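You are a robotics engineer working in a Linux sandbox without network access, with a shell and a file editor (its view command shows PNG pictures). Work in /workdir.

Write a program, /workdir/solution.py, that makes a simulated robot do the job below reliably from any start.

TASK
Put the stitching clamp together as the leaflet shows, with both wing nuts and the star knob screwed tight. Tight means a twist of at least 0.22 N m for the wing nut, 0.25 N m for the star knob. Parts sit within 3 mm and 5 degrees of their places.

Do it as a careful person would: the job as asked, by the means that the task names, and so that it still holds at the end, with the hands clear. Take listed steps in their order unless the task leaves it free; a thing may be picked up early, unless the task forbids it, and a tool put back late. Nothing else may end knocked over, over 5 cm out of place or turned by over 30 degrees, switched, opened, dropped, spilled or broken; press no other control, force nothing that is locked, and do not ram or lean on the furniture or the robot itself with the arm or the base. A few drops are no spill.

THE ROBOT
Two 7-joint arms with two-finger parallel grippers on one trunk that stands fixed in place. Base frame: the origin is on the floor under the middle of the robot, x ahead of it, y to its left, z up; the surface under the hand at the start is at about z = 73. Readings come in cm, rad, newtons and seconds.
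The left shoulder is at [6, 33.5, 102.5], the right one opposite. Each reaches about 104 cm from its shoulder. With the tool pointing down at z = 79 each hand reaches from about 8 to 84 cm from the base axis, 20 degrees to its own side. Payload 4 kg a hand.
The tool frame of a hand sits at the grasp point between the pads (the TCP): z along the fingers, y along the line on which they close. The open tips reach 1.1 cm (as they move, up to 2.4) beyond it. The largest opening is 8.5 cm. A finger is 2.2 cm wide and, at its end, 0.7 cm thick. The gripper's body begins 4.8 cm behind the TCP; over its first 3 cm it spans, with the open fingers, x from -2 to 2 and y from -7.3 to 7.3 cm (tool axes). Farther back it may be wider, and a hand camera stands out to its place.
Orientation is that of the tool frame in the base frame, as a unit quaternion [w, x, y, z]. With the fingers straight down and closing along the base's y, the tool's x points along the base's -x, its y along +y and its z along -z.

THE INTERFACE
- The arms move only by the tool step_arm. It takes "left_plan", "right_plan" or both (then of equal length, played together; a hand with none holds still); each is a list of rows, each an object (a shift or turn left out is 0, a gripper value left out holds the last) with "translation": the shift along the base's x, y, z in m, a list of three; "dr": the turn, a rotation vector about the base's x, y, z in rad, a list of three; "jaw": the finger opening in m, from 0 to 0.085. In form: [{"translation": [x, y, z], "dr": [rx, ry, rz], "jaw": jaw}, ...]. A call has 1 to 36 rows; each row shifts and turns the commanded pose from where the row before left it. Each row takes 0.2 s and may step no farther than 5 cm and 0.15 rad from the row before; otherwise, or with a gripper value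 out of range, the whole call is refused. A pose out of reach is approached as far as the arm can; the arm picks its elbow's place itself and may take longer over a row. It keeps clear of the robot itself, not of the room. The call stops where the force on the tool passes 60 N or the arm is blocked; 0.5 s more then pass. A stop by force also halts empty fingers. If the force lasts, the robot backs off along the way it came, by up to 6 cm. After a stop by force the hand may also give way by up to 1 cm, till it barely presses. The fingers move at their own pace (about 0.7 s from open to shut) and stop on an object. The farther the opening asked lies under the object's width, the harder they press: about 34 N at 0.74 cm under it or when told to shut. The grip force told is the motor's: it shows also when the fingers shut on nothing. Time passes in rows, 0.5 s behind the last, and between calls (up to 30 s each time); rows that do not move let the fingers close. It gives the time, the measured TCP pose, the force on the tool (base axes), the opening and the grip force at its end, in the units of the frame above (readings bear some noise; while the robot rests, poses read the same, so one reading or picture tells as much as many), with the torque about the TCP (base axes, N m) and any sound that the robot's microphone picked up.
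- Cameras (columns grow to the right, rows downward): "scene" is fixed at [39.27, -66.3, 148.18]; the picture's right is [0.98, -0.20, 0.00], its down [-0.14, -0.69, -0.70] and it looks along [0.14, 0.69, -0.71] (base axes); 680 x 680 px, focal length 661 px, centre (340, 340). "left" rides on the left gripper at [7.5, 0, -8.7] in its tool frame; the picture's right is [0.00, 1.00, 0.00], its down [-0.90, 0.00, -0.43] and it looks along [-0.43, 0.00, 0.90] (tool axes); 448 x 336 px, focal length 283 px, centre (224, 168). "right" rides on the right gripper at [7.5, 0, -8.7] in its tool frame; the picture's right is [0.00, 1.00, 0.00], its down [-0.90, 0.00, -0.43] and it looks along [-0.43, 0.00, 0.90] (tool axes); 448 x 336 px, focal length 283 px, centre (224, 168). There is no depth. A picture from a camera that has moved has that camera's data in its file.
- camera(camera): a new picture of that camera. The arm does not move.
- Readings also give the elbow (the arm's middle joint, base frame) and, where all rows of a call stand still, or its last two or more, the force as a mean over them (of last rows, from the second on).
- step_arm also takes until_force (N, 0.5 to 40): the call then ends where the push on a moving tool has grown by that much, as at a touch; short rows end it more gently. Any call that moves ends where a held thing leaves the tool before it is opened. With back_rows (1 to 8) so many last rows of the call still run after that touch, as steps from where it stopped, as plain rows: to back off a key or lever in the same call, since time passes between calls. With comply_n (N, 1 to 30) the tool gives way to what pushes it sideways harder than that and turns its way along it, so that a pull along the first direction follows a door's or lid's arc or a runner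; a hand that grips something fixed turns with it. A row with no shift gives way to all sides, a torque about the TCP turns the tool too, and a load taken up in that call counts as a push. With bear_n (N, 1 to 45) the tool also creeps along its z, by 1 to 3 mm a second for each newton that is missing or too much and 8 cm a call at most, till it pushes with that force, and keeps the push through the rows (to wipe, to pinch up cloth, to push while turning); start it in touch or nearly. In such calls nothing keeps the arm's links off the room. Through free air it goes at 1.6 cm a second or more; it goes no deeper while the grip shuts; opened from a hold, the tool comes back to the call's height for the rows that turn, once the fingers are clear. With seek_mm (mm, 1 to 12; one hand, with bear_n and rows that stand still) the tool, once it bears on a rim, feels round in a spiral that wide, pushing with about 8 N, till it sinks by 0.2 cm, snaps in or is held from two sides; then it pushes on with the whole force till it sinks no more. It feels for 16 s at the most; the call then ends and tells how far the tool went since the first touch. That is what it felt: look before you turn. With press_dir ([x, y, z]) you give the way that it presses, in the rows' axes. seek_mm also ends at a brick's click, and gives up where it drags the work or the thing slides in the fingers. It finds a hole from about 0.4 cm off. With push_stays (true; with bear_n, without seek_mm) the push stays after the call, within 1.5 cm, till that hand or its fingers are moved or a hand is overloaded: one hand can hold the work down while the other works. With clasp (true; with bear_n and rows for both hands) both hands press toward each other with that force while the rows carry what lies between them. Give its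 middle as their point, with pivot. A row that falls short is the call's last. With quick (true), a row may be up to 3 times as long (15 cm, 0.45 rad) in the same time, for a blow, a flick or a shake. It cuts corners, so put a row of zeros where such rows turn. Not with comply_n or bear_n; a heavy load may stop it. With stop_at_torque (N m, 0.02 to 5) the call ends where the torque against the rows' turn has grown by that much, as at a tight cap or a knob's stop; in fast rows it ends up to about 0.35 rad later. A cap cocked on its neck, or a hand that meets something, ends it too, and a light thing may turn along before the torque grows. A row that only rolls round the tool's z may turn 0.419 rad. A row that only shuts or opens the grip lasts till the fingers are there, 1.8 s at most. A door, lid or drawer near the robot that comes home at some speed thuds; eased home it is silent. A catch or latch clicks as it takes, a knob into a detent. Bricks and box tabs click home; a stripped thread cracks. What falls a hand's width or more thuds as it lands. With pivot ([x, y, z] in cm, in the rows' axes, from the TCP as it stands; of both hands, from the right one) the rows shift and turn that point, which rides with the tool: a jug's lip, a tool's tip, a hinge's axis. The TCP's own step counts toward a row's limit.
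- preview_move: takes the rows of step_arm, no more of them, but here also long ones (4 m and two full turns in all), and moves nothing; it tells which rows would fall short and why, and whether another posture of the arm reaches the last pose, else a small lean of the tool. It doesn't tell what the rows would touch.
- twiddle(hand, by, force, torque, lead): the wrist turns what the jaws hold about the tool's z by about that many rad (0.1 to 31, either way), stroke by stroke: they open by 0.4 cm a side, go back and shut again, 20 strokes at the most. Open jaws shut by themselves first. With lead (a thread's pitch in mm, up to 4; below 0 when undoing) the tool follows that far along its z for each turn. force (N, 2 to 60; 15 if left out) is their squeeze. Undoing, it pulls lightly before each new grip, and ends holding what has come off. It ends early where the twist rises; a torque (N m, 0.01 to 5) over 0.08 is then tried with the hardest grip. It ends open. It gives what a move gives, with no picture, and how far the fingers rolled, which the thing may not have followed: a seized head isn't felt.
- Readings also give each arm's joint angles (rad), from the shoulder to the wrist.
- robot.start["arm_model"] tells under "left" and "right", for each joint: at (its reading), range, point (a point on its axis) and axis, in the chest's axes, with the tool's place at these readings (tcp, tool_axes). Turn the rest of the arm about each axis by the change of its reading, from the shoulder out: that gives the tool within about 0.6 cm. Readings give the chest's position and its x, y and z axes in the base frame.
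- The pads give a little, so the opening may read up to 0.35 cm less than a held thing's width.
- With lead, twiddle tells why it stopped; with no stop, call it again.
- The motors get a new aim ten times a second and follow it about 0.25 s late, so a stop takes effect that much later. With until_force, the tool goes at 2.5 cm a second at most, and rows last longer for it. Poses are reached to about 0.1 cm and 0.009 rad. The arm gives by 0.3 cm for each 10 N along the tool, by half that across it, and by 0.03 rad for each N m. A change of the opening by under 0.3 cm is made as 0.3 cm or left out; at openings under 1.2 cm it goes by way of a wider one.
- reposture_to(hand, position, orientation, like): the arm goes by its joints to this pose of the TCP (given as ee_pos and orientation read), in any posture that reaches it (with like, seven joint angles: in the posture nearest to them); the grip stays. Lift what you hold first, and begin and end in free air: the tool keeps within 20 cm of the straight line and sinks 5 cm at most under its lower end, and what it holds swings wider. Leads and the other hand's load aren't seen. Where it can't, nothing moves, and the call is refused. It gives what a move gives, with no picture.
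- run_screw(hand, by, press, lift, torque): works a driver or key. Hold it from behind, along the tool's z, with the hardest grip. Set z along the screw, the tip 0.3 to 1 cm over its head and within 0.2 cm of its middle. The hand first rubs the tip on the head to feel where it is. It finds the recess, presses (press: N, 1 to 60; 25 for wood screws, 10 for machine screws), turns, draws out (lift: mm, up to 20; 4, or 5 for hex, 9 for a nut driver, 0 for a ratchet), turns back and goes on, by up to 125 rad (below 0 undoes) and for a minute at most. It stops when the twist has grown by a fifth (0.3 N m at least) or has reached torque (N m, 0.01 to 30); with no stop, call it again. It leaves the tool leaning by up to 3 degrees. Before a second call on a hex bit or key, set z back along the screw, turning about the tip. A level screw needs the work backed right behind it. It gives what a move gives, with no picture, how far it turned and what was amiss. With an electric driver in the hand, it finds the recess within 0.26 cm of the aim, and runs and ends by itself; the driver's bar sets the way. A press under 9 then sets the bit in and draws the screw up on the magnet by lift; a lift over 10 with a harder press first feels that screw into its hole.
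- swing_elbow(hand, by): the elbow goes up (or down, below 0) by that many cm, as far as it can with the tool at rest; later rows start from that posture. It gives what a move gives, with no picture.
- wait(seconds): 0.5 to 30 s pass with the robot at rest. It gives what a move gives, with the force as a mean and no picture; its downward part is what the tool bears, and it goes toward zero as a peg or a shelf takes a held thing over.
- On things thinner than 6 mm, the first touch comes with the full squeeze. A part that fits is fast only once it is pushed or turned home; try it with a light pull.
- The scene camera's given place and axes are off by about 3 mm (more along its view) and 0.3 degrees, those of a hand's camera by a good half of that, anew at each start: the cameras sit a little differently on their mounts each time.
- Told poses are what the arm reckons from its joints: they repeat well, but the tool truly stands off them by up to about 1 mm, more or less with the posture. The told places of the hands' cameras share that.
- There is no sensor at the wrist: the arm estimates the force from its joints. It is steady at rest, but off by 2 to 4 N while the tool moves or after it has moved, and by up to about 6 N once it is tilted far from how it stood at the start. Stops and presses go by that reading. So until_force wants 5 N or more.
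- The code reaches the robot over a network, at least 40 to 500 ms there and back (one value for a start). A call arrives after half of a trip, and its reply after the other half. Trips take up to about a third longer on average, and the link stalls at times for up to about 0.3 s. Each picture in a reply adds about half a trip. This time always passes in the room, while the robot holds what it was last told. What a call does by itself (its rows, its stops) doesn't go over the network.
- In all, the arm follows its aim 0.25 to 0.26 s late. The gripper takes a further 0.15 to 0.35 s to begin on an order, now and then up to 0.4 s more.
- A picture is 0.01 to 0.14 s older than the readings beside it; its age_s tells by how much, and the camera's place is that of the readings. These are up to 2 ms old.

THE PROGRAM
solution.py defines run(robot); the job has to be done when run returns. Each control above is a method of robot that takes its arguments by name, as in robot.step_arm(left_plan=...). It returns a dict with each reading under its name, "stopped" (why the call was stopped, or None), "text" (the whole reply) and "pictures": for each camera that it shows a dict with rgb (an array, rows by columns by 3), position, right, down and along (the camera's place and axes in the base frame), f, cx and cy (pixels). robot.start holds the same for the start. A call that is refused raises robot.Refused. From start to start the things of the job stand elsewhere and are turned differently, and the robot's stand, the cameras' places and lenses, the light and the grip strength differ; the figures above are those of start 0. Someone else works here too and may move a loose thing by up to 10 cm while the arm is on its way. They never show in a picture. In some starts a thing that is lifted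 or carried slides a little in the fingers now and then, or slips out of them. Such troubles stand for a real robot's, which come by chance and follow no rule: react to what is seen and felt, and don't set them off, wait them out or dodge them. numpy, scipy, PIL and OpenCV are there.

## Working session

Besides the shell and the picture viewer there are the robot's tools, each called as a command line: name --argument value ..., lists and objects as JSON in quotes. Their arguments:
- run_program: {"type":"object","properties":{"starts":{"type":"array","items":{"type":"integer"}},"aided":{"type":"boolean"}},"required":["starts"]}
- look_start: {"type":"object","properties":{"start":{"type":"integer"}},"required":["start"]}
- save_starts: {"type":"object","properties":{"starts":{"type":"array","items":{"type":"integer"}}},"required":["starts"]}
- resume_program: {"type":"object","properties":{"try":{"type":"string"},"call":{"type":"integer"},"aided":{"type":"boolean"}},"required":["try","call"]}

Start 0 reads:
clock: 0.0
left_ee_pos: [40.89, 21.09, 109.67]
left_orientation: [0.0, 0.001, 1.0, 0.001]
left_force: [0.0, 0.0, 0.0]
left_wrist_torque: [0.0, 0.0, 0.0]
left_width: 8.53
left_finger_force: 0.0
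left_joint angles: [0.028, 0.154, -0.356, 1.539, 0.056, 1.459, 2.758]
left_elbow: [12.2, 33.41, 144.11]
right_ee_pos: [44.4, -11.93, 109.98]
right_orientation: [0.001, 0.0, 1.0, 0.0]
right_force: [0.0, 0.0, 0.0]
right_wrist_torque: [0.0, 0.0, 0.0]
right_width: 8.53
right_finger_force: 0.1
right_joint angles: [0.129, 0.347, -0.553, 1.314, 0.182, 1.527, 2.478]
right_elbow: [20.01, -31.79, 142.11]
chest position: [0.0, -0.01, 102.46]
chest axes: [[1.0, 0.0, 0.0], [0.0, 1.0, 0.0], [0.0, 0.0, 1.0]]
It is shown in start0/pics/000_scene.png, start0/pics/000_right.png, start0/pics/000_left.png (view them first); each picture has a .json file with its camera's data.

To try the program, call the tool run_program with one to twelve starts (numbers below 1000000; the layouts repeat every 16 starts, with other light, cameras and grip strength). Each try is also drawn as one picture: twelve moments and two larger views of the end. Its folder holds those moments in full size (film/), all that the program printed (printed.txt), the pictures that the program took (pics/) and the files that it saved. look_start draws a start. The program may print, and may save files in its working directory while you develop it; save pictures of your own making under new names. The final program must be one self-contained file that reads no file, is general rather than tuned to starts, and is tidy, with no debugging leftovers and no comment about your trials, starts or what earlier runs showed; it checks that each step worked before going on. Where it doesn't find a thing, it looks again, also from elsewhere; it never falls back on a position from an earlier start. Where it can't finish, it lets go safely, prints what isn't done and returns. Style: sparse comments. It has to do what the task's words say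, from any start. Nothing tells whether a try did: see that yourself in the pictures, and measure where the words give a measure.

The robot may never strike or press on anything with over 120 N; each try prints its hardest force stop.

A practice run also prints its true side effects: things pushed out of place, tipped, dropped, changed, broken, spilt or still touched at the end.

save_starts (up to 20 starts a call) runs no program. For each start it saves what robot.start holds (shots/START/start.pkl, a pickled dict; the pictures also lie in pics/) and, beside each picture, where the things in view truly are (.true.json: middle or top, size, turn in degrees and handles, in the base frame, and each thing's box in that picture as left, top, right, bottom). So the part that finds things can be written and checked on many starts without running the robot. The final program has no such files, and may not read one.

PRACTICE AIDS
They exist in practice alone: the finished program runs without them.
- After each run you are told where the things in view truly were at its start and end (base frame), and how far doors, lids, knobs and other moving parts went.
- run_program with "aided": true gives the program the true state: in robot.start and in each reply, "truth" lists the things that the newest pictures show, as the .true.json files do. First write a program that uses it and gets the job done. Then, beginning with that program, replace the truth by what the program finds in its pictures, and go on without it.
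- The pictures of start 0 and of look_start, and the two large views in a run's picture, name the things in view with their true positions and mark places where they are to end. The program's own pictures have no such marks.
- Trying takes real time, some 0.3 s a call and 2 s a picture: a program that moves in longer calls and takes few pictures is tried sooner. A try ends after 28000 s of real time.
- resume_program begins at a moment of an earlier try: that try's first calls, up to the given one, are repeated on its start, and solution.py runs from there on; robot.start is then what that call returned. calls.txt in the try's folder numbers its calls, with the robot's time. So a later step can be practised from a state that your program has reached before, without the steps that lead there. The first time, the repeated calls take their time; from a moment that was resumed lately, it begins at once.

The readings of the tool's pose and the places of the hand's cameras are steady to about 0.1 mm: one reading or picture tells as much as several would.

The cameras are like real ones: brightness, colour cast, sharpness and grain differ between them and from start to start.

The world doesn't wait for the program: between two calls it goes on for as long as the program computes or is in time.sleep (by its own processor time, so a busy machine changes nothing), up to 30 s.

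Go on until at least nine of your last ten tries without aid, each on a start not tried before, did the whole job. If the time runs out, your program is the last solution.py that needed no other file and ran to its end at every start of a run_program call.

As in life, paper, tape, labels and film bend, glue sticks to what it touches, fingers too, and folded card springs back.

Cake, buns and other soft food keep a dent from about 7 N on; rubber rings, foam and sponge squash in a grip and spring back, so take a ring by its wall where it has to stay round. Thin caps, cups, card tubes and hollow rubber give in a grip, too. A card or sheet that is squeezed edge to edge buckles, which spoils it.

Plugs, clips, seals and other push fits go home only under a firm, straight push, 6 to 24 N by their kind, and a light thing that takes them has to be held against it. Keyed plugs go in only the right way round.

```bash
cd /workdir; ls -laR . | head -50; for f in start0/pics/*.json; do echo $f; cat $f; echo; done; nproc; free -g; python3 -c "import numpy, scipy, cv2, PIL; print(numpy.__version__, scipy.__version__, cv2.__version__, PIL.__version__)"; python3 --version
```

```text
.:
total 16
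drwxr-xr-x  4 agent agent 4096 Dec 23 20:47 .
drwxr-xr-x 22 root  root  4096 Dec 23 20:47 ..
drwxr-xr-x  2 agent agent 4096 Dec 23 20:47 pics
drwxr-xr-x  3 agent agent 4096 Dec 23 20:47 start0

./pics:
total 8
drwxr-xr-x 2 agent agent 4096 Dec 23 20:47 .
drwxr-xr-x 4 agent agent 4096 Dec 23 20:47 ..

./start0:
total 12
drwxr-xr-x 3 agent agent 4096 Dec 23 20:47 .
drwxr-xr-x 4 agent agent 4096 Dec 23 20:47 ..
drwxr-xr-x 2 agent agent 4096 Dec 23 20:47 pics

./start0/pics:
total 1060
drwxr-xr-x 2 agent agent   4096 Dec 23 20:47 .
drwxr-xr-x 3 agent agent   4096 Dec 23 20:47 ..
-rw-r--r-- 1 agent agent    193 Jan  1  1970 000_left.json
-rw-r--r-- 1 agent agent 227110 Jan  1  1970 000_left.png
-rw-r--r-- 1 agent agent    192 Jan  1  1970 000_right.json
-rw-r--r-- 1 agent agent 209615 Jan  1  1970 000_right.png
-rw-r--r-- 1 agent agent    194 Jan  1  1970 000_scene.json
-rw-r--r-- 1 agent agent 620279 Jan  1  1970 000_scene.png
start0/pics/000_left.json
{"position": [33.28, 21.19, 118.31], "right": [0.0013, 1.0, 0.0013], "down": [0.9025, -0.0017, 0.4307], "along": [0.4307, 0.0005, -0.9025], "f": 282.9, "cx": 224.0, "cy": 168.0, "age_s": 0.044}
start0/pics/000_right.json
{"position": [36.76, -11.93, 118.76], "right": [-0.0001, 1.0, 0.0001], "down": [0.9013, -0.0, 0.4333], "along": [0.4333, 0.0002, -0.9013], "f": 282.9, "cx": 224.0, "cy": 168.0, "age_s": 0.039}
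start0/pics/000_scene.json
{"position": [39.27, -66.3, 148.18], "right": [0.979, -0.204, 0.0], "down": [-0.1448, -0.6945, -0.7047], "along": [0.1438, 0.6899, -0.7095], "f": 660.8, "cx": 340.0, "cy": 340.0, "age_s": 0.081}
2
               total        used        free      shared  buff/cache   available
Mem:               3           0           3           0           0           3
Swap:              0           0           0
2.3.5 1.16.1 4.12.0 12.3.0
Python 3.13.15
```

View /workdir/start0/pics/000_scene.png

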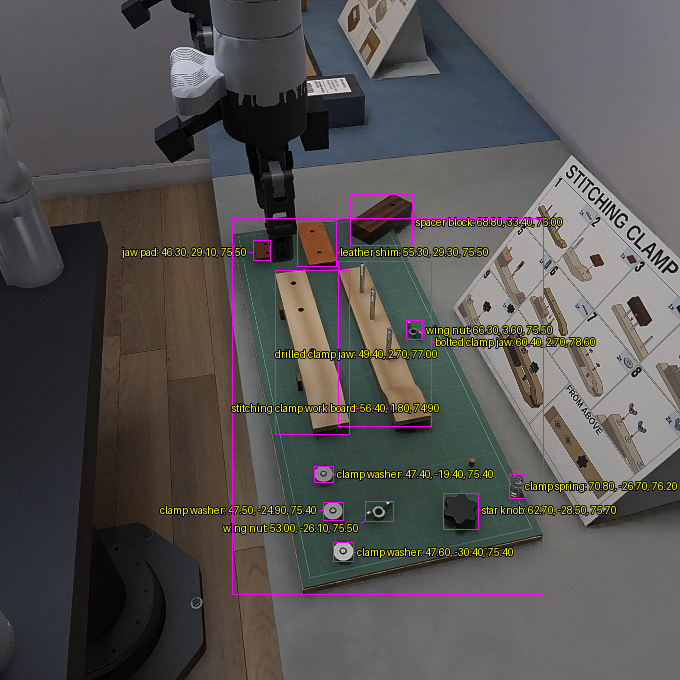

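View /workdir/start0/pics/000_right.png

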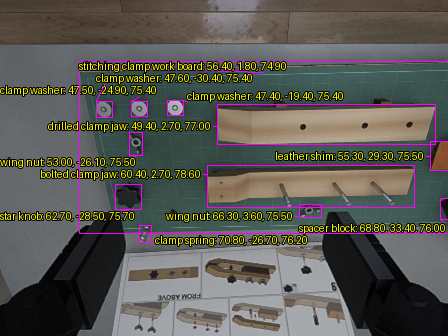

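View /workdir/start0/pics/000_left.png

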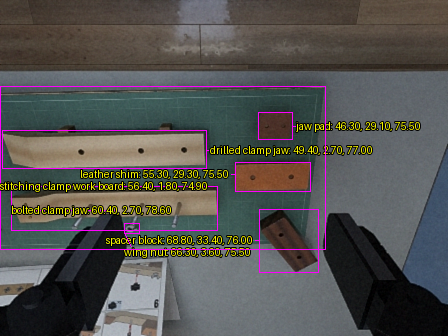

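save_starts --starts '[0,1,2,3,4,5,6,7,8,9,10,11,12,13,14,15]'

```text
shots/0: start.pkl, pics/000_scene.true.json, pics/000_right.true.json, pics/000_left.true.json
shots/1: start.pkl, pics/000_scene.true.json, pics/000_right.true.json, pics/000_left.true.json
shots/2: start.pkl, pics/000_scene.true.json, pics/000_right.true.json, pics/000_left.true.json
shots/3: start.pkl, pics/000_scene.true.json, pics/000_right.true.json, pics/000_left.true.json
shots/4: start.pkl, pics/000_scene.true.json, pics/000_right.true.json, pics/000_left.true.json
shots/5: start.pkl, pics/000_scene.true.json, pics/000_right.true.json, pics/000_left.true.json
shots/6: start.pkl, pics/000_scene.true.json, pics/000_right.true.json, pics/000_left.true.json
shots/7: start.pkl, pics/000_scene.true.json, pics/000_right.true.json, pics/000_left.true.json
shots/8: start.pkl, pics/000_scene.true.json, pics/000_right.true.json, pics/000_left.true.json
shots/9: start.pkl, pics/000_scene.true.json, pics/000_right.true.json, pics/000_left.true.json
shots/10: start.pkl, pics/000_scene.true.json, pics/000_right.true.json, pics/000_left.true.json
shots/11: start.pkl, pics/000_scene.true.json, pics/000_right.true.json, pics/000_left.true.json
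shots/12: start.pkl, pics/000_scene.true.json, pics/000_right.true.json, pics/000_left.true.json
shots/13: start.pkl, pics/000_scene.true.json, pics/000_right.true.json, pics/000_left.true.json
shots/14: start.pkl, pics/000_scene.true.json, pics/000_right.true.json, pics/000_left.true.json
shots/15: start.pkl, pics/000_scene.true.json, pics/000_right.true.json, pics/000_left.true.json
```

```bash
cd /workdir; ls -R shots/0; cat shots/0/pics/000_scene.true.json; echo; python3 -c "
import pickle
s=pickle.load(open('shots/0/start.pkl','rb'))
for k,v in s.items():
    if k=='pictures':
        for c,p in v.items(): print(c,{a:(b if a!='rgb' else b.shape) for a,b in p.items()})
    else: print(k,':',v)
"
```

```text
shots/0:
pics
start.pkl

shots/0/pics:
000_left.json
000_left.png
000_left.true.json
000_right.json
000_right.png
000_right.true.json
000_scene.json
000_scene.png
000_scene.true.json
{"time_s": 0.0, "things": [{"name": "bolted clamp jaw", "centre": [60.4, 2.7, 78.6], "size": [34.5, 5.0, 8.2], "yaw": -89.0, "tilt": 0, "foot_top_z": [74.5, 82.6], "box": [338, 261, 431, 426]}, {"name": "spacer block", "centre": [68.8, 33.4, 76.0], "size": [12.5, 5.0, 3.0], "yaw": 36.0, "tilt": 0, "foot_top_z": [74.5, 77.5], "box": [350, 194, 412, 245]}, {"name": "leather shim", "centre": [55.3, 29.3, 75.5], "size": [12.5, 5.0, 0.4], "yaw": -89.0, "tilt": 0, "foot_top_z": [75.3, 75.7], "box": [297, 221, 336, 266]}, {"name": "jaw pad", "centre": [46.3, 29.1, 75.5], "size": [5.0, 4.3, 0.4], "yaw": -89.0, "tilt": 0, "foot_top_z": [75.3, 75.7], "box": [253, 240, 270, 260]}, {"name": "clamp spring", "centre": [70.8, -26.7, 76.2], "size": [1.4, 1.3, 3.4], "yaw": -157.0, "tilt": 0, "foot_top_z": [74.5, 77.9], "box": [509, 474, 525, 498]}, {"name": "drilled clamp jaw", "centre": [49.4, 2.7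, 77.0], "size": [31.0, 5.0, 3.4], "yaw": -89.0, "tilt": 0, "foot_top_z": [75.2, 78.7], "box": [275, 270, 349, 434]}, {"name": "clamp washer", "centre": [47.4, -19.4, 75.4], "size": [2.4, 2.3, 0.2], "yaw": -89.0, "tilt": 0, "foot_top_z": [75.3, 75.5], "box": [314, 466, 333, 482]}, {"name": "clamp washer", "centre": [47.5, -24.9, 75.4], "size": [2.4, 2.3, 0.2], "yaw": -89.0, "tilt": 0, "foot_top_z": [75.3, 75.5], "box": [323, 502, 343, 520]}, {"name": "clamp washer", "centre": [47.6, -30.4, 75.4], "size": [2.4, 2.3, 0.2], "yaw": -89.0, "tilt": 0, "foot_top_z": [75.3, 75.5], "box": [333, 542, 353, 561]}, {"name": "wing nut", "centre": [66.3, 3.6, 75.5], "size": [3.8, 1.5, 2.0], "yaw": -67.0, "tilt": 0, "foot_top_z": [74.5, 76.5], "box": [406, 320, 422, 339]}, {"name": "wing nut", "centre": [53.0, -26.1, 75.5], "size": [3.8, 1.5, 2.0], "yaw": 17.0, "tilt": 0, "foot_top_z": [74.5, 76.5], "box": [365, 501, 393, 521]}, {"name": "star knob", "centre": [62.7, -28.5, 75.7], "size": [4.5, 4.0, 2.4], "yaw": -55.0, "tilt": 0, "foot_top_z": [74.5, 76.9], "box": [443, 493, 478, 529]}, {"name": "stitching clamp work board", "centre": [56.4, 1.8, 74.9], "size": [70.0, 30.0, 3.9], "yaw": -89.0, "tilt": 0, "foot_top_z": [73.0, 76.9], "box": [232, 218, 543, 594]}]}
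stopped : None
text : clock: 0.0
left_ee_pos: [40.89, 21.09, 109.67]
left_orientation: [0.0, 0.001, 1.0, 0.001]
left_force: [0.0, 0.0, 0.0]
left_wrist_torque: [0.0, 0.0, 0.0]
left_width: 8.53
left_finger_force: 0.0
left_joint angles: [0.028, 0.154, -0.356, 1.539, 0.056, 1.459, 2.758]
left_elbow: [12.2, 33.41, 144.11]
right_ee_pos: [44.4, -11.93, 109.98]
right_orientation: [0.001, 0.0, 1.0, 0.0]
right_force: [0.0, 0.0, 0.0]
right_wrist_torque: [0.0, 0.0, 0.0]
right_width: 8.53
right_finger_force: 0.1
right_joint angles: [0.129, 0.347, -0.553, 1.314, 0.182, 1.527, 2.478]
right_elbow: [20.01, -31.79, 142.11]
chest position: [0.0, -0.01, 102.46]
chest axes: [[1.0, 0.0, 0.0], [0.0, 1.0, 0.0], [0.0, 0.0, 1.0]]
clock : 0.0
left_ee_pos : [40.89, 21.09, 109.67]
left_orientation : [0.0, 0.001, 1.0, 0.001]
left_force : [0.0, 0.0, 0.0]
left_wrist_torque : [0.0, 0.0, 0.0]
left_width : 8.53
left_finger_force : 0.0
left_joint angles : [0.028, 0.154, -0.356, 1.539, 0.056, 1.459, 2.758]
left_elbow : [12.2, 33.41, 144.11]
right_ee_pos : [44.4, -11.93, 109.98]
right_orientation : [0.001, 0.0, 1.0, 0.0]
right_force : [0.0, 0.0, 0.0]
right_wrist_torque : [0.0, 0.0, 0.0]
right_width : 8.53
right_finger_force : 0.1
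right_joint angles : [0.129, 0.347, -0.553, 1.314, 0.182, 1.527, 2.478]
right_elbow : [20.01, -31.79, 142.11]
chest position : [0.0, -0.01, 102.46]
chest axes : [[1.0, 0.0, 0.0], [0.0, 1.0, 0.0], [0.0, 0.0, 1.0]]
scene {'position': array([ 39.27, -66.3 , 148.18]), 'right': array([ 0.979, -0.204,  0.   ]), 'down': array([-0.1448, -0.6945, -0.7047]), 'along': array([ 0.1438,  0.6899, -0.7095]), 'f': 660.8, 'cx': 340.0, 'cy': 340.0, 'age_s': 0.081, 'rgb': (680, 680, 3)}
right {'position': array([ 36.76, -11.93, 118.76]), 'right': array([-1.e-04,  1.e+00,  1.e-04]), 'down': array([ 0.9013, -0.    ,  0.4333]), 'along': array([ 4.333e-01,  2.000e-04, -9.013e-01]), 'f': 282.9, 'cx': 224.0, 'cy': 168.0, 'age_s': 0.039, 'rgb': (336, 448, 3)}
left {'position': array([ 33.28,  21.19, 118.31]), 'right': array([0.0013, 1.    , 0.0013]), 'down': array([ 0.9025, -0.0017,  0.4307]), 'along': array([ 4.307e-01,  5.000e-04, -9.025e-01]), 'f': 282.9, 'cx': 224.0, 'cy': 168.0, 'age_s': 0.044, 'rgb': (336, 448, 3)}
arm_model : {'left': {'at': [0.02705, 0.15289, -0.3564, 1.5399, 0.05498, 1.45979, 2.75762], 'range': [[-3.05433, 3.05433], [-2.19911, 2.19911], [-3.05433, 3.05433], [0.03491, 2.53073], [-3.05433, 3.05433], [-2.04204, 2.04204], [-3.05433, 3.05433]], 'point': [[6.0, 33.0, -12.84], [6.01, 33.54, 0.0], [9.24, 34.09, 20.79], [12.21, 33.41, 41.62], [31.16, 25.03, 39.32], [40.91, 21.05, 38.13], [40.89, 21.06, 21.38]], 'axis': [[0.0, 0.0, -1.0], [0.0271, 0.9996, 0.0], [0.1523, -0.0041, 0.9883], [0.3701, 0.9275, -0.0532], [0.9207, -0.3739, -0.1121], [0.3764, 0.9265, 0.0014], [-0.0007, 0.0019, -1.0]], 'slides': [False, False, False, False, False, False, False], 'tcp': [40.88, 21.09, 7.18], 'tool_axes': [[-1.0, 0.002, 0.0007], [0.002, 1.0, 0.0019], [-0.0007, 0.0019, -1.0]]}, 'right': {'at':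 [0.1295, 0.34819, -0.55362, 1.31388, 0.18134, 1.52734, 2.47749], 'range': [[-3.05433, 3.05433], [-2.19911, 2.19911], [-3.05433, 3.05433], [0.03491, 2.53073], [-3.05433, 3.05433], [-2.04204, 2.04204], [-3.05433, 3.05433]], 'point': [[6.0, -33.0, -12.84], [6.07, -33.53, 0.0], [13.27, -33.24, 19.78], [20.0, -31.82, 39.67], [36.03, -18.49, 38.91], [44.36, -11.96, 38.47], [44.38, -11.94, 21.72]], 'axis': [[0.0, 0.0, 1.0], [-0.1291, 0.9916, 0.0], [-0.3383, -0.044, -0.94], [-0.5999, 0.7797, 0.1794], [-0.7872, -0.6153, 0.0418], [-0.6158, 0.7879, -0.0007], [-0.0018, -0.0005, 1.0]], 'slides': [False, False, False, False, False, False, False], 'tcp': [44.4, -11.93, 7.52], 'tool_axes': [[-1.0, 0.0006, -0.0018], [0.0006, 1.0, 0.0005], [0.0018, 0.0005, -1.0]]}}
```

```bash
cd /workdir; mkdir -p v; cat > sheet.py <<'E'
import pickle,sys,numpy as np,cv2
from PIL import Image
def load(i): return pickle.load(open(f'shots/{i}/start.pkl','rb'))
if __name__=='__main__':
    for g in range(4):
        ims=[load(i)['pictures']['scene']['rgb'] for i in range(4*g,4*g+4)]
        Image.fromarray(np.vstack([np.hstack(ims[:2]),np.hstack(ims[2:])])).save(f'v/scene{g}.png')
E
python3 sheet.py; python3 -c "
import json
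for i in range(16):
    print('---',i)
    d=json.load(open(f'shots/{i}/pics/000_scene.true.json'))
    for t in d['things']: print('  ',t['name'],t['centre'],t['size'],t['yaw'],t['tilt'],t['foot_top_z'])
"
```

```text
--- 0
   bolted clamp jaw [60.4, 2.7, 78.6] [34.5, 5.0, 8.2] -89.0 0 [74.5, 82.6]
   spacer block [68.8, 33.4, 76.0] [12.5, 5.0, 3.0] 36.0 0 [74.5, 77.5]
   leather shim [55.3, 29.3, 75.5] [12.5, 5.0, 0.4] -89.0 0 [75.3, 75.7]
   jaw pad [46.3, 29.1, 75.5] [5.0, 4.3, 0.4] -89.0 0 [75.3, 75.7]
   clamp spring [70.8, -26.7, 76.2] [1.4, 1.3, 3.4] -157.0 0 [74.5, 77.9]
   drilled clamp jaw [49.4, 2.7, 77.0] [31.0, 5.0, 3.4] -89.0 0 [75.2, 78.7]
   clamp washer [47.4, -19.4, 75.4] [2.4, 2.3, 0.2] -89.0 0 [75.3, 75.5]
   clamp washer [47.5, -24.9, 75.4] [2.4, 2.3, 0.2] -89.0 0 [75.3, 75.5]
   clamp washer [47.6, -30.4, 75.4] [2.4, 2.3, 0.2] -89.0 0 [75.3, 75.5]
   wing nut [66.3, 3.6, 75.5] [3.8, 1.5, 2.0] -67.0 0 [74.5, 76.5]
   wing nut [53.0, -26.1, 75.5] [3.8, 1.5, 2.0] 17.0 0 [74.5, 76.5]
   star knob [62.7, -28.5, 75.7] [4.5, 4.0, 2.4] -55.0 0 [74.5, 76.9]
   stitching clamp work board [56.4, 1.8, 74.9] [70.0, 30.0, 3.9] -89.0 0 [73.0, 76.9]
--- 1
   bolted clamp jaw [51.9, 4.8, 78.6] [34.5, 5.0, 8.2] -91.0 0 [74.5, 82.6]
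   spacer block [56.7, 31.5, 76.0] [12.5, 5.0, 3.0] -89.0 0 [74.5, 77.5]
   leather shim [47.7, 31.7, 75.5] [12.5, 5.0, 0.4] -91.0 0 [75.3, 75.7]
   jaw pad [38.7, 31.8, 75.5] [5.0, 4.3, 0.4] -91.0 0 [75.3, 75.7]
   clamp spring [35.5, -2.3, 76.2] [1.4, 1.3, 3.4] -135.0 0 [74.5, 77.9]
   drilled clamp jaw [40.9, 5.2, 77.0] [31.0, 5.0, 3.4] -91.0 0 [75.2, 78.7]
   clamp washer [38.1, -16.7, 75.4] [2.4, 2.3, 0.2] -91.0 0 [75.3, 75.5]
   clamp washer [38.0, -22.2, 75.4] [2.4, 2.3, 0.2] -91.0 0 [75.3, 75.5]
   clamp washer [37.9, -27.7, 75.4] [2.4, 2.3, 0.2] -91.0 0 [75.3, 75.5]
   wing nut [43.2, -25.0, 75.5] [3.8, 1.5, 2.0] -136.0 0 [74.5, 76.5]
   wing nut [47.2, 1.9, 75.5] [3.8, 1.5, 2.0] 88.0 0 [74.5, 76.5]
   star knob [53.6, -33.4, 74.4] [4.5, 4.0, 2.4] 167.0 46 [72.2, 76.7]
   stitching clamp work board [47.9, 4.1, 74.9] [70.0, 30.0, 3.9] -91.0 0 [73.0, 76.9]
   stitching clamp leaflet [76.7, -3.2, 86.3] [42.0, 19.3, 26.5] -90.0 0 [73.0, 99.5]
--- 2
   bolted clamp jaw [46.5, 0.4, 78.6] [34.5, 5.0, 8.2] -90.0 0 [74.5, 82.6]
   spacer block [55.1, 31.3, 76.0] [12.5, 5.0, 3.0] 157.0 0 [74.5, 77.5]
   leather shim [42.0, 27.1, 75.5] [12.5, 5.0, 0.4] -90.0 0 [75.3, 75.7]
   jaw pad [33.0, 27.1, 75.5] [5.0, 4.3, 0.4] -90.0 0 [75.3, 75.7]
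   clamp spring [47.7, -22.8, 76.2] [1.4, 1.3, 3.4] -34.0 0 [74.5, 77.9]
   drilled clamp jaw [35.5, 0.6, 77.0] [31.0, 5.0, 3.4] -90.0 0 [75.2, 78.7]
   clamp washer [33.0, -21.4, 75.4] [2.4, 2.3, 0.2] -90.0 0 [75.3, 75.5]
   clamp washer [33.0, -26.9, 75.4] [2.4, 2.3, 0.2] -90.0 0 [75.3, 75.5]
   clamp washer [33.0, -32.4, 75.4] [2.4, 2.3, 0.2] -90.0 0 [75.3, 75.5]
   wing nut [40.9, -28.2, 75.5] [3.8, 1.5, 2.0] -97.0 0 [74.5, 76.5]
   wing nut [29.9, -36.8, 74.0] [3.8, 1.5, 2.0] 169.0 0 [73.0, 75.0]
   star knob [55.6, -24.8, 75.7] [4.5, 4.0, 2.4] 30.0 0 [74.5, 76.9]
   stitching clamp work board [42.5, -0.4, 74.9] [70.0, 30.0, 3.9] -90.0 0 [73.0, 76.9]
   stitching clamp leaflet [72.5, -2.9, 86.3] [42.0, 19.3, 26.5] -93.0 0 [73.0, 99.5]
--- 3
   bolted clamp jaw [53.6, 4.7, 78.6] [34.5, 5.0, 8.2] 91.0 0 [74.5, 82.6]
   spacer block [67.6, 40.2, 75.6] [12.5, 5.0, 3.0] -105.0 16 [73.0, 78.2]
   leather shim [50.5, 34.1, 75.5] [12.5, 5.0, 0.4] -90.0 0 [75.3, 75.7]
   jaw pad [41.5, 34.1, 75.5] [5.0, 4.3, 0.4] -90.0 0 [75.3, 75.7]
   clamp spring [54.9, -25.4, 76.2] [1.4, 1.3, 3.4] -90.0 0 [74.5, 77.9]
   drilled clamp jaw [44.1, 7.6, 77.0] [31.0, 5.0, 3.4] -90.0 0 [75.2, 78.7]
   clamp washer [41.7, -14.4, 75.4] [2.4, 2.3, 0.2] -90.0 0 [75.3, 75.5]
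   clamp washer [41.7, -19.9, 75.4] [2.4, 2.3, 0.2] -90.0 0 [75.3, 75.5]
   clamp washer [41.7, -25.4, 75.4] [2.4, 2.3, 0.2] -90.0 0 [75.3, 75.5]
   wing nut [66.0, -19.0, 75.5] [3.8, 1.5, 2.0] 10.0 0 [74.5, 76.5]
   wing nut [64.4, 2.6, 75.5] [3.8, 1.5, 2.0] -169.0 0 [74.5, 76.5]
   star knob [48.9, -25.3, 75.7] [4.5, 4.0, 2.4] -37.0 0 [74.5, 76.9]
   stitching clamp work board [51.1, 6.6, 74.9] [70.0, 30.0, 3.9] -90.0 0 [73.0, 76.9]
--- 4
   bolted clamp jaw [51.4, 6.3, 78.6] [34.5, 5.0, 8.2] -91.0 0 [74.5, 82.6]
   spacer block [59.9, 34.2, 76.0] [12.5, 5.0, 3.0] -76.0 0 [74.5, 77.5]
   leather shim [47.3, 33.1, 75.5] [12.5, 5.0, 0.4] -91.0 0 [75.3, 75.7]
   jaw pad [38.3, 33.3, 75.5] [5.0, 4.3, 0.4] -91.0 0 [75.3, 75.7]
   clamp spring [33.4, -22.8, 76.2] [1.4, 1.3, 3.4] -3.0 0 [74.5, 77.9]
   drilled clamp jaw [40.4, 6.8, 77.0] [31.0, 5.0, 3.4] -91.0 0 [75.2, 78.7]
   clamp washer [37.5, -15.2, 75.4] [2.4, 2.3, 0.2] -91.0 0 [75.3, 75.5]
   clamp washer [37.4, -20.7, 75.4] [2.4, 2.3, 0.2] -91.0 0 [75.3, 75.5]
   wing nut [43.1, -25.5, 75.5] [3.8, 1.5, 2.0] -18.0 0 [74.5, 76.5]
   wing nut [32.3, -8.3, 75.5] [3.8, 1.5, 2.0] -146.0 0 [74.5, 76.5]
   star knob [59.3, -5.7, 75.7] [4.5, 4.0, 2.4] 109.0 0 [74.5, 76.9]
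   stitching clamp leaflet [77.9, -1.8, 86.3] [42.0, 19.3, 26.5] -91.0 0 [73.0, 99.5]
   stitching clamp work board [47.3, 5.6, 74.9] [70.0, 30.0, 3.9] -91.0 0 [73.0, 76.9]
--- 5
   bolted clamp jaw [51.5, -4.8, 78.6] [34.5, 5.0, 8.2] -89.0 0 [74.5, 82.6]
   spacer block [57.4, 24.6, 76.0] [12.5, 5.0, 3.0] -6.0 0 [74.5, 77.5]
   leather shim [46.5, 21.9, 75.5] [12.5, 5.0, 0.4] -89.0 0 [75.3, 75.7]
   jaw pad [37.5, 21.7, 75.5] [5.0, 4.3, 0.4] -89.0 0 [75.3, 75.7]
   clamp spring [60.9, -9.7, 76.2] [1.4, 1.3, 3.4] 135.0 0 [74.5, 77.9]
   drilled clamp jaw [40.5, -4.7, 77.0] [31.0, 5.0, 3.4] -89.0 0 [75.2, 78.7]
   clamp washer [38.5, -26.8, 75.4] [2.4, 2.3, 0.2] -89.0 0 [75.3, 75.5]
   clamp washer [38.6, -32.3, 75.4] [2.4, 2.3, 0.2] -89.0 0 [75.3, 75.5]
   clamp washer [38.7, -37.8, 75.4] [2.4, 2.3, 0.2] -89.0 0 [75.3, 75.5]
   wing nut [31.3, -6.4, 74.2] [3.8, 1.5, 2.0] -150.0 31 [72.3, 76.2]
   wing nut [61.2, -21.7, 75.5] [3.8, 1.5, 2.0] -116.0 0 [74.5, 76.5]
   star knob [47.4, -32.3, 75.7] [4.5, 4.0, 2.4] 102.0 0 [74.5, 76.9]
   stitching clamp work board [47.5, -5.6, 74.9] [70.0, 30.0, 3.9] -89.0 0 [73.0, 76.9]
   stitching clamp leaflet [75.4, -6.6, 86.3] [42.0, 19.3, 26.5] -90.0 0 [73.0, 99.5]
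--- 6
   bolted clamp jaw [46.5, 10.3, 78.6] [34.5, 5.0, 8.2] -90.0 0 [74.5, 82.6]
   spacer block [59.6, 39.5, 75.3] [12.5, 5.0, 3.0] 88.0 20 [73.0, 77.7]
   leather shim [42.0, 37.1, 75.5] [12.5, 5.0, 0.4] -90.0 0 [75.3, 75.7]
   jaw pad [33.0, 37.1, 75.5] [5.0, 4.3, 0.4] -90.0 0 [75.3, 75.7]
   clamp spring [37.7, -22.5, 76.2] [1.4, 1.3, 3.4] -48.0 0 [74.5, 77.9]
   drilled clamp jaw [35.5, 10.6, 77.0] [31.0, 5.0, 3.4] -90.0 0 [75.2, 78.7]
   clamp washer [33.0, -11.4, 75.4] [2.4, 2.3, 0.2] -90.0 0 [75.3, 75.5]
   clamp washer [33.0, -16.9, 75.4] [2.4, 2.3, 0.2] -90.0 0 [75.3, 75.5]
   clamp washer [33.0, -22.4, 75.4] [2.4, 2.3, 0.2] -90.0 0 [75.3, 75.5]
   wing nut [24.6, 4.1, 73.6] [3.8, 1.5, 2.0] -64.0 120 [72.5, 74.8]
   wing nut [39.3, -26.3, 74.0] [3.8, 1.5, 2.0] -4.0 0 [73.0, 75.0]
   star knob [48.7, -21.2, 75.7] [4.5, 4.0, 2.4] -134.0 0 [74.5, 76.9]
   stitching clamp work board [42.5, 9.6, 74.9] [70.0, 30.0, 3.9] -90.0 0 [73.0, 76.9]
   stitching clamp leaflet [71.9, 1.0, 86.3] [42.0, 19.3, 26.5] -94.0 0 [73.0, 99.5]
--- 7
   bolted clamp jaw [50.7, 4.6, 78.6] [34.5, 5.0, 8.2] -89.0 0 [74.5, 82.6]
   spacer block [58.9, 38.2, 76.0] [12.5, 5.0, 3.0] -109.0 0 [74.5, 77.5]
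   leather shim [45.8, 31.3, 75.5] [12.5, 5.0, 0.4] -89.0 0 [75.3, 75.7]
   jaw pad [36.8, 31.1, 75.5] [5.0, 4.3, 0.4] -89.0 0 [75.3, 75.7]
   clamp spring [51.1, -28.6, 76.2] [1.4, 1.3, 3.4] 14.0 0 [74.5, 77.9]
   drilled clamp jaw [39.7, 4.7, 77.0] [31.0, 5.0, 3.4] -89.0 0 [75.2, 78.7]
   clamp washer [37.6, -17.4, 75.4] [2.4, 2.3, 0.2] -89.0 0 [75.3, 75.5]
   clamp washer [37.7, -22.9, 75.4] [2.4, 2.3, 0.2] -89.0 0 [75.3, 75.5]
   clamp washer [37.8, -28.4, 75.4] [2.4, 2.3, 0.2] -89.0 0 [75.3, 75.5]
   wing nut [53.0, -20.2, 75.5] [3.8, 1.5, 2.0] 42.0 0 [74.5, 76.5]
   wing nut [58.4, -4.9, 75.5] [3.8, 1.5, 2.0] -28.0 0 [74.5, 76.5]
   star knob [57.9, -13.7, 75.7] [4.5, 4.0, 2.4] 26.0 0 [74.5, 76.9]
   stitching clamp work board [46.7, 3.8, 74.9] [70.0, 30.0, 3.9] -89.0 0 [73.0, 76.9]
   stitching clamp leaflet [75.9, 6.2, 86.3] [42.0, 19.3, 26.5] -88.0 0 [73.0, 99.5]
--- 8
   bolted clamp jaw [45.3, -0.4, 78.6] [34.5, 5.0, 8.2] 92.0 0 [74.5, 82.6]
   spacer block [47.8, 32.0, 76.0] [12.5, 5.0, 3.0] -42.0 0 [74.5, 77.5]
   leather shim [35.9, 26.0, 75.5] [12.5, 5.0, 0.4] -90.0 0 [75.3, 75.7]
   jaw pad [26.9, 26.1, 75.5] [5.0, 4.3, 0.4] -90.0 0 [75.3, 75.7]
   clamp spring [22.4, -23.2, 76.2] [1.4, 1.3, 3.4] 5.0 0 [74.5, 77.9]
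   drilled clamp jaw [29.2, -0.4, 77.0] [31.0, 5.0, 3.4] -90.0 0 [75.2, 78.7]
   clamp washer [26.5, -22.4, 75.4] [2.4, 2.3, 0.2] -90.0 0 [75.3, 75.5]
   clamp washer [26.4, -27.9, 75.4] [2.4, 2.3, 0.2] -90.0 0 [75.3, 75.5]
   clamp washer [26.4, -33.4, 75.4] [2.4, 2.3, 0.2] -90.0 0 [75.3, 75.5]
   wing nut [49.4, -20.8, 75.5] [3.8, 1.5, 2.0] -37.0 0 [74.5, 76.5]
   wing nut [35.9, -17.7, 75.5] [3.8, 1.5, 2.0] -8.0 0 [74.5, 76.5]
   star knob [47.1, -27.0, 75.7] [4.5, 4.0, 2.4] -29.0 0 [74.5, 76.9]
   stitching clamp leaflet [66.0, -9.0, 86.3] [42.0, 19.3, 26.5] -99.0 0 [73.0, 99.5]
   stitching clamp work board [36.2, -1.5, 74.9] [70.0, 30.0, 3.9] -90.0 0 [73.0, 76.9]
--- 9
   bolted clamp jaw [44.3, -8.6, 78.6] [34.5, 5.0, 8.2] 85.0 0 [74.5, 82.6]
   spacer block [49.8, 23.4, 76.0] [12.5, 5.0, 3.0] 14.0 0 [74.5, 77.5]
   leather shim [37.0, 17.1, 75.5] [12.5, 5.0, 0.4] -90.0 0 [75.3, 75.7]
   jaw pad [28.0, 17.1, 75.5] [5.0, 4.3, 0.4] -90.0 0 [75.3, 75.7]
   clamp spring [50.4, -42.6, 76.2] [1.4, 1.3, 3.4] -159.0 0 [74.5, 77.9]
   drilled clamp jaw [30.5, -9.4, 77.0] [31.0, 5.0, 3.4] -90.0 0 [75.2, 78.7]
   clamp washer [28.0, -31.4, 75.4] [2.4, 2.3, 0.2] -90.0 0 [75.3, 75.5]
   clamp washer [28.0, -36.9, 75.4] [2.4, 2.3, 0.2] -90.0 0 [75.3, 75.5]
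   clamp washer [28.0, -42.4, 75.4] [2.4, 2.3, 0.2] -90.0 0 [75.3, 75.5]
   wing nut [32.5, -34.8, 75.5] [3.8, 1.5, 2.0] -175.0 0 [74.5, 76.5]
   wing nut [44.9, -29.5, 75.5] [3.8, 1.5, 2.0] 176.0 0 [74.5, 76.5]
   star knob [34.2, -40.4, 75.7] [4.5, 4.0, 2.4] -28.0 0 [74.5, 76.9]
   stitching clamp work board [37.5, -10.4, 74.9] [70.0, 30.0, 3.9] -90.0 0 [73.0, 76.9]
   stitching clamp leaflet [64.5, -21.5, 86.3] [42.0, 19.3, 26.5] -91.0 0 [73.0, 99.5]
--- 10
   bolted clamp jaw [61.4, 0.8, 78.6] [34.5, 5.0, 8.2] -89.0 0 [74.5, 82.6]
   spacer block [72.6, 33.2, 75.9] [12.5, 5.0, 3.0] -34.0 13 [73.0, 78.8]
   leather shim [56.5, 27.4, 75.5] [12.5, 5.0, 0.4] -89.0 0 [75.3, 75.7]
   jaw pad [47.5, 27.3, 75.5] [5.0, 4.3, 0.4] -89.0 0 [75.3, 75.7]
   clamp spring [40.6, -12.7, 73.7] [1.4, 1.3, 3.4] 94.0 90 [72.8, 74.5]
   drilled clamp jaw [50.4, 0.8, 77.0] [31.0, 5.0, 3.4] -89.0 0 [75.2, 78.7]
   clamp washer [48.3, -21.2, 75.4] [2.4, 2.3, 0.2] -89.0 0 [75.3, 75.5]
   clamp washer [48.4, -26.7, 75.4] [2.4, 2.3, 0.2] -89.0 0 [75.3, 75.5]
   clamp washer [48.5, -32.2, 75.4] [2.4, 2.3, 0.2] -89.0 0 [75.3, 75.5]
   wing nut [70.6, -5.0, 75.5] [3.8, 1.5, 2.0] 65.0 0 [74.5, 76.5]
   wing nut [44.4, -36.2, 74.0] [3.8, 1.5, 2.0] 169.0 0 [73.0, 75.0]
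   star knob [62.0, -33.2, 75.7] [4.5, 4.0, 2.4] -87.0 0 [74.5, 76.9]
   stitching clamp work board [57.4, -0.1, 74.9] [70.0, 30.0, 3.9] -89.0 0 [73.0, 76.9]
--- 11
   bolted clamp jaw [46.5, -9.0, 78.6] [34.5, 5.0, 8.2] -89.0 0 [74.5, 82.6]
   spacer block [53.7, 24.9, 76.0] [12.5, 5.0, 3.0] 35.0 0 [74.5, 77.5]
   leather shim [41.6, 17.6, 75.5] [12.5, 5.0, 0.4] -89.0 0 [75.3, 75.7]
   jaw pad [32.6, 17.5, 75.5] [5.0, 4.3, 0.4] -89.0 0 [75.3, 75.7]
   clamp spring [46.6, -30.4, 76.2] [1.4, 1.3, 3.4] 104.0 0 [74.5, 77.9]
   drilled clamp jaw [35.5, -9.0, 77.0] [31.0, 5.0, 3.4] -89.0 0 [75.2, 78.7]
   clamp washer [33.4, -31.0, 75.4] [2.4, 2.3, 0.2] -89.0 0 [75.3, 75.5]
   clamp washer [33.5, -36.5, 75.4] [2.4, 2.3, 0.2] -89.0 0 [75.3, 75.5]
   clamp washer [33.6, -42.0, 75.4] [2.4, 2.3, 0.2] -89.0 0 [75.3, 75.5]
   wing nut [26.1, -35.0, 74.0] [3.8, 1.5, 2.0] -93.0 0 [73.0, 75.0]
   wing nut [56.1, -11.7, 75.5] [3.8, 1.5, 2.0] 30.0 0 [74.5, 76.5]
   star knob [56.0, -17.7, 75.7] [4.5, 4.0, 2.4] -94.0 0 [74.5, 76.9]
   stitching clamp work board [42.6, -9.9, 74.9] [70.0, 30.0, 3.9] -89.0 0 [73.0, 76.9]
   stitching clamp leaflet [71.3, -14.4, 86.3] [42.0, 19.3, 26.5] -94.0 0 [73.0, 99.5]
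--- 12
   bolted clamp jaw [64.3, -10.3, 78.6] [34.5, 5.0, 8.2] 94.0 0 [74.5, 82.6]
   spacer block [66.3, 26.2, 76.0] [12.5, 5.0, 3.0] 139.0 0 [74.5, 77.5]
   leather shim [52.0, 22.1, 75.5] [12.5, 5.0, 0.4] -90.0 0 [75.3, 75.7]
   jaw pad [43.0, 22.1, 75.5] [5.0, 4.3, 0.4] -90.0 0 [75.3, 75.7]
   clamp spring [39.8, -15.4, 76.2] [1.4, 1.3, 3.4] 144.0 0 [74.5, 77.9]
   drilled clamp jaw [45.5, -4.4, 77.0] [31.0, 5.0, 3.4] -90.0 0 [75.2, 78.7]
   clamp washer [43.0, -26.4, 75.4] [2.4, 2.3, 0.2] -90.0 0 [75.3, 75.5]
   clamp washer [43.0, -31.9, 75.4] [2.4, 2.3, 0.2] -90.0 0 [75.3, 75.5]
   clamp washer [43.0, -37.4, 75.4] [2.4, 2.3, 0.2] -90.0 0 [75.3, 75.5]
   wing nut [54.5, -24.7, 75.5] [3.8, 1.5, 2.0] 17.0 0 [74.5, 76.5]
   wing nut [56.8, -41.2, 74.0] [3.8, 1.5, 2.0] 163.0 0 [73.0, 75.0]
   star knob [36.0, -27.7, 74.5] [4.5, 4.0, 2.4] -103.0 47 [71.5, 77.5]
   stitching clamp work board [52.5, -5.4, 74.9] [70.0, 30.0, 3.9] -90.0 0 [73.0, 76.9]
   stitching clamp leaflet [82.5, -9.6, 86.3] [42.0, 19.3, 26.5] -96.0 0 [73.0, 99.5]
--- 13
   bolted clamp jaw [50.8, 10.3, 78.6] [34.5, 5.0, 8.2] -93.0 0 [74.5, 82.6]
   spacer block [61.9, 42.8, 76.0] [12.5, 5.0, 3.0] -100.0 0 [74.5, 77.5]
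   leather shim [47.5, 37.2, 75.5] [12.5, 5.0, 0.4] -93.0 0 [75.3, 75.7]
   jaw pad [38.5, 37.6, 75.5] [5.0, 4.3, 0.4] -93.0 0 [75.3, 75.7]
   clamp spring [44.1, -7.5, 76.2] [1.4, 1.3, 3.4] 161.0 0 [74.5, 77.9]
   drilled clamp jaw [39.8, 11.0, 77.0] [31.0, 5.0, 3.4] -93.0 0 [75.2, 78.7]
   clamp washer [36.3, -10.8, 75.4] [2.4, 2.3, 0.2] -93.0 0 [75.3, 75.5]
   clamp washer [36.1, -16.3, 75.4] [2.4, 2.3, 0.2] -93.0 0 [75.3, 75.5]
   clamp washer [35.8, -21.8, 75.4] [2.4, 2.3, 0.2] -93.0 0 [75.3, 75.5]
   wing nut [59.9, -13.1, 75.5] [3.8, 1.5, 2.0] 9.0 0 [74.5, 76.5]
   wing nut [31.9, -4.5, 75.5] [3.8, 1.5, 2.0] 83.0 0 [74.5, 76.5]
   star knob [61.4, -25.6, 74.8] [4.5, 4.0, 2.4] 125.0 63 [71.6, 78.0]
   stitching clamp work board [46.8, 9.7, 74.9] [70.0, 30.0, 3.9] -93.0 0 [73.0, 76.9]
   stitching clamp leaflet [77.9, 11.1, 86.3] [42.0, 19.3, 26.5] -81.0 0 [73.0, 99.5]
--- 14
   bolted clamp jaw [51.0, 2.7, 78.6] [34.5, 5.0, 8.2] -89.0 0 [74.5, 82.6]
   spacer block [60.2, 33.1, 76.0] [12.5, 5.0, 3.0] -135.0 0 [74.5, 77.5]
   leather shim [46.2, 29.4, 75.5] [12.5, 5.0, 0.4] -89.0 0 [75.3, 75.7]
   jaw pad [37.2, 29.3, 75.5] [5.0, 4.3, 0.4] -89.0 0 [75.3, 75.7]
   clamp spring [51.5, -29.2, 76.2] [1.4, 1.3, 3.4] -30.0 0 [74.5, 77.9]
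   drilled clamp jaw [40.0, 2.8, 77.0] [31.0, 5.0, 3.4] -89.0 0 [75.2, 78.7]
   clamp washer [37.8, -19.2, 75.4] [2.4, 2.3, 0.2] -89.0 0 [75.3, 75.5]
   clamp washer [37.8, -24.7, 75.4] [2.4, 2.3, 0.2] -89.0 0 [75.3, 75.5]
   clamp washer [37.9, -30.2, 75.4] [2.4, 2.3, 0.2] -89.0 0 [75.3, 75.5]
   wing nut [58.7, -2.3, 75.5] [3.8, 1.5, 2.0] 110.0 0 [74.5, 76.5]
   wing nut [49.4, -19.9, 75.5] [3.8, 1.5, 2.0] -116.0 0 [74.5, 76.5]
   star knob [61.9, -32.5, 75.7] [4.5, 4.0, 2.4] -168.0 0 [74.5, 76.9]
   stitching clamp work board [47.0, 1.9, 74.9] [70.0, 30.0, 3.9] -89.0 0 [73.0, 76.9]
   stitching clamp leaflet [77.0, -2.8, 86.3] [42.0, 19.3, 26.5] -85.0 0 [73.0, 99.5]
--- 15
   bolted clamp jaw [64.7, 0.2, 78.6] [34.5, 5.0, 8.2] 90.0 0 [74.5, 82.6]
   spacer block [54.6, 8.2, 76.0] [12.5, 5.0, 3.0] 90.0 0 [74.5, 77.5]
   leather shim [50.5, 26.7, 75.5] [12.5, 5.0, 0.4] -88.0 0 [75.3, 75.7]
   jaw pad [41.5, 26.4, 75.5] [5.0, 4.3, 0.4] -88.0 0 [75.3, 75.7]
   clamp spring [60.4, -26.4, 76.2] [1.4, 1.3, 3.4] -20.0 0 [74.5, 77.9]
   drilled clamp jaw [44.7, 0.0, 77.0] [31.0, 5.0, 3.4] -88.0 0 [75.2, 78.7]
   clamp washer [42.8, -22.0, 75.4] [2.4, 2.3, 0.2] -88.0 0 [75.3, 75.5]
   clamp washer [43.0, -27.5, 75.4] [2.4, 2.3, 0.2] -88.0 0 [75.3, 75.5]
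   clamp washer [43.1, -33.0, 75.4] [2.4, 2.3, 0.2] -88.0 0 [75.3, 75.5]
   wing nut [56.9, -10.1, 75.5] [3.8, 1.5, 2.0] 164.0 0 [74.5, 76.5]
   wing nut [48.4, -32.8, 75.5] [3.8, 1.5, 2.0] 145.0 0 [74.5, 76.5]
   star knob [60.6, -32.8, 75.7] [4.5, 4.0, 2.4] -47.0 0 [74.5, 76.9]
   stitching clamp work board [51.8, -0.8, 74.9] [70.0, 30.0, 3.9] -88.0 0 [73.0, 76.9]
```

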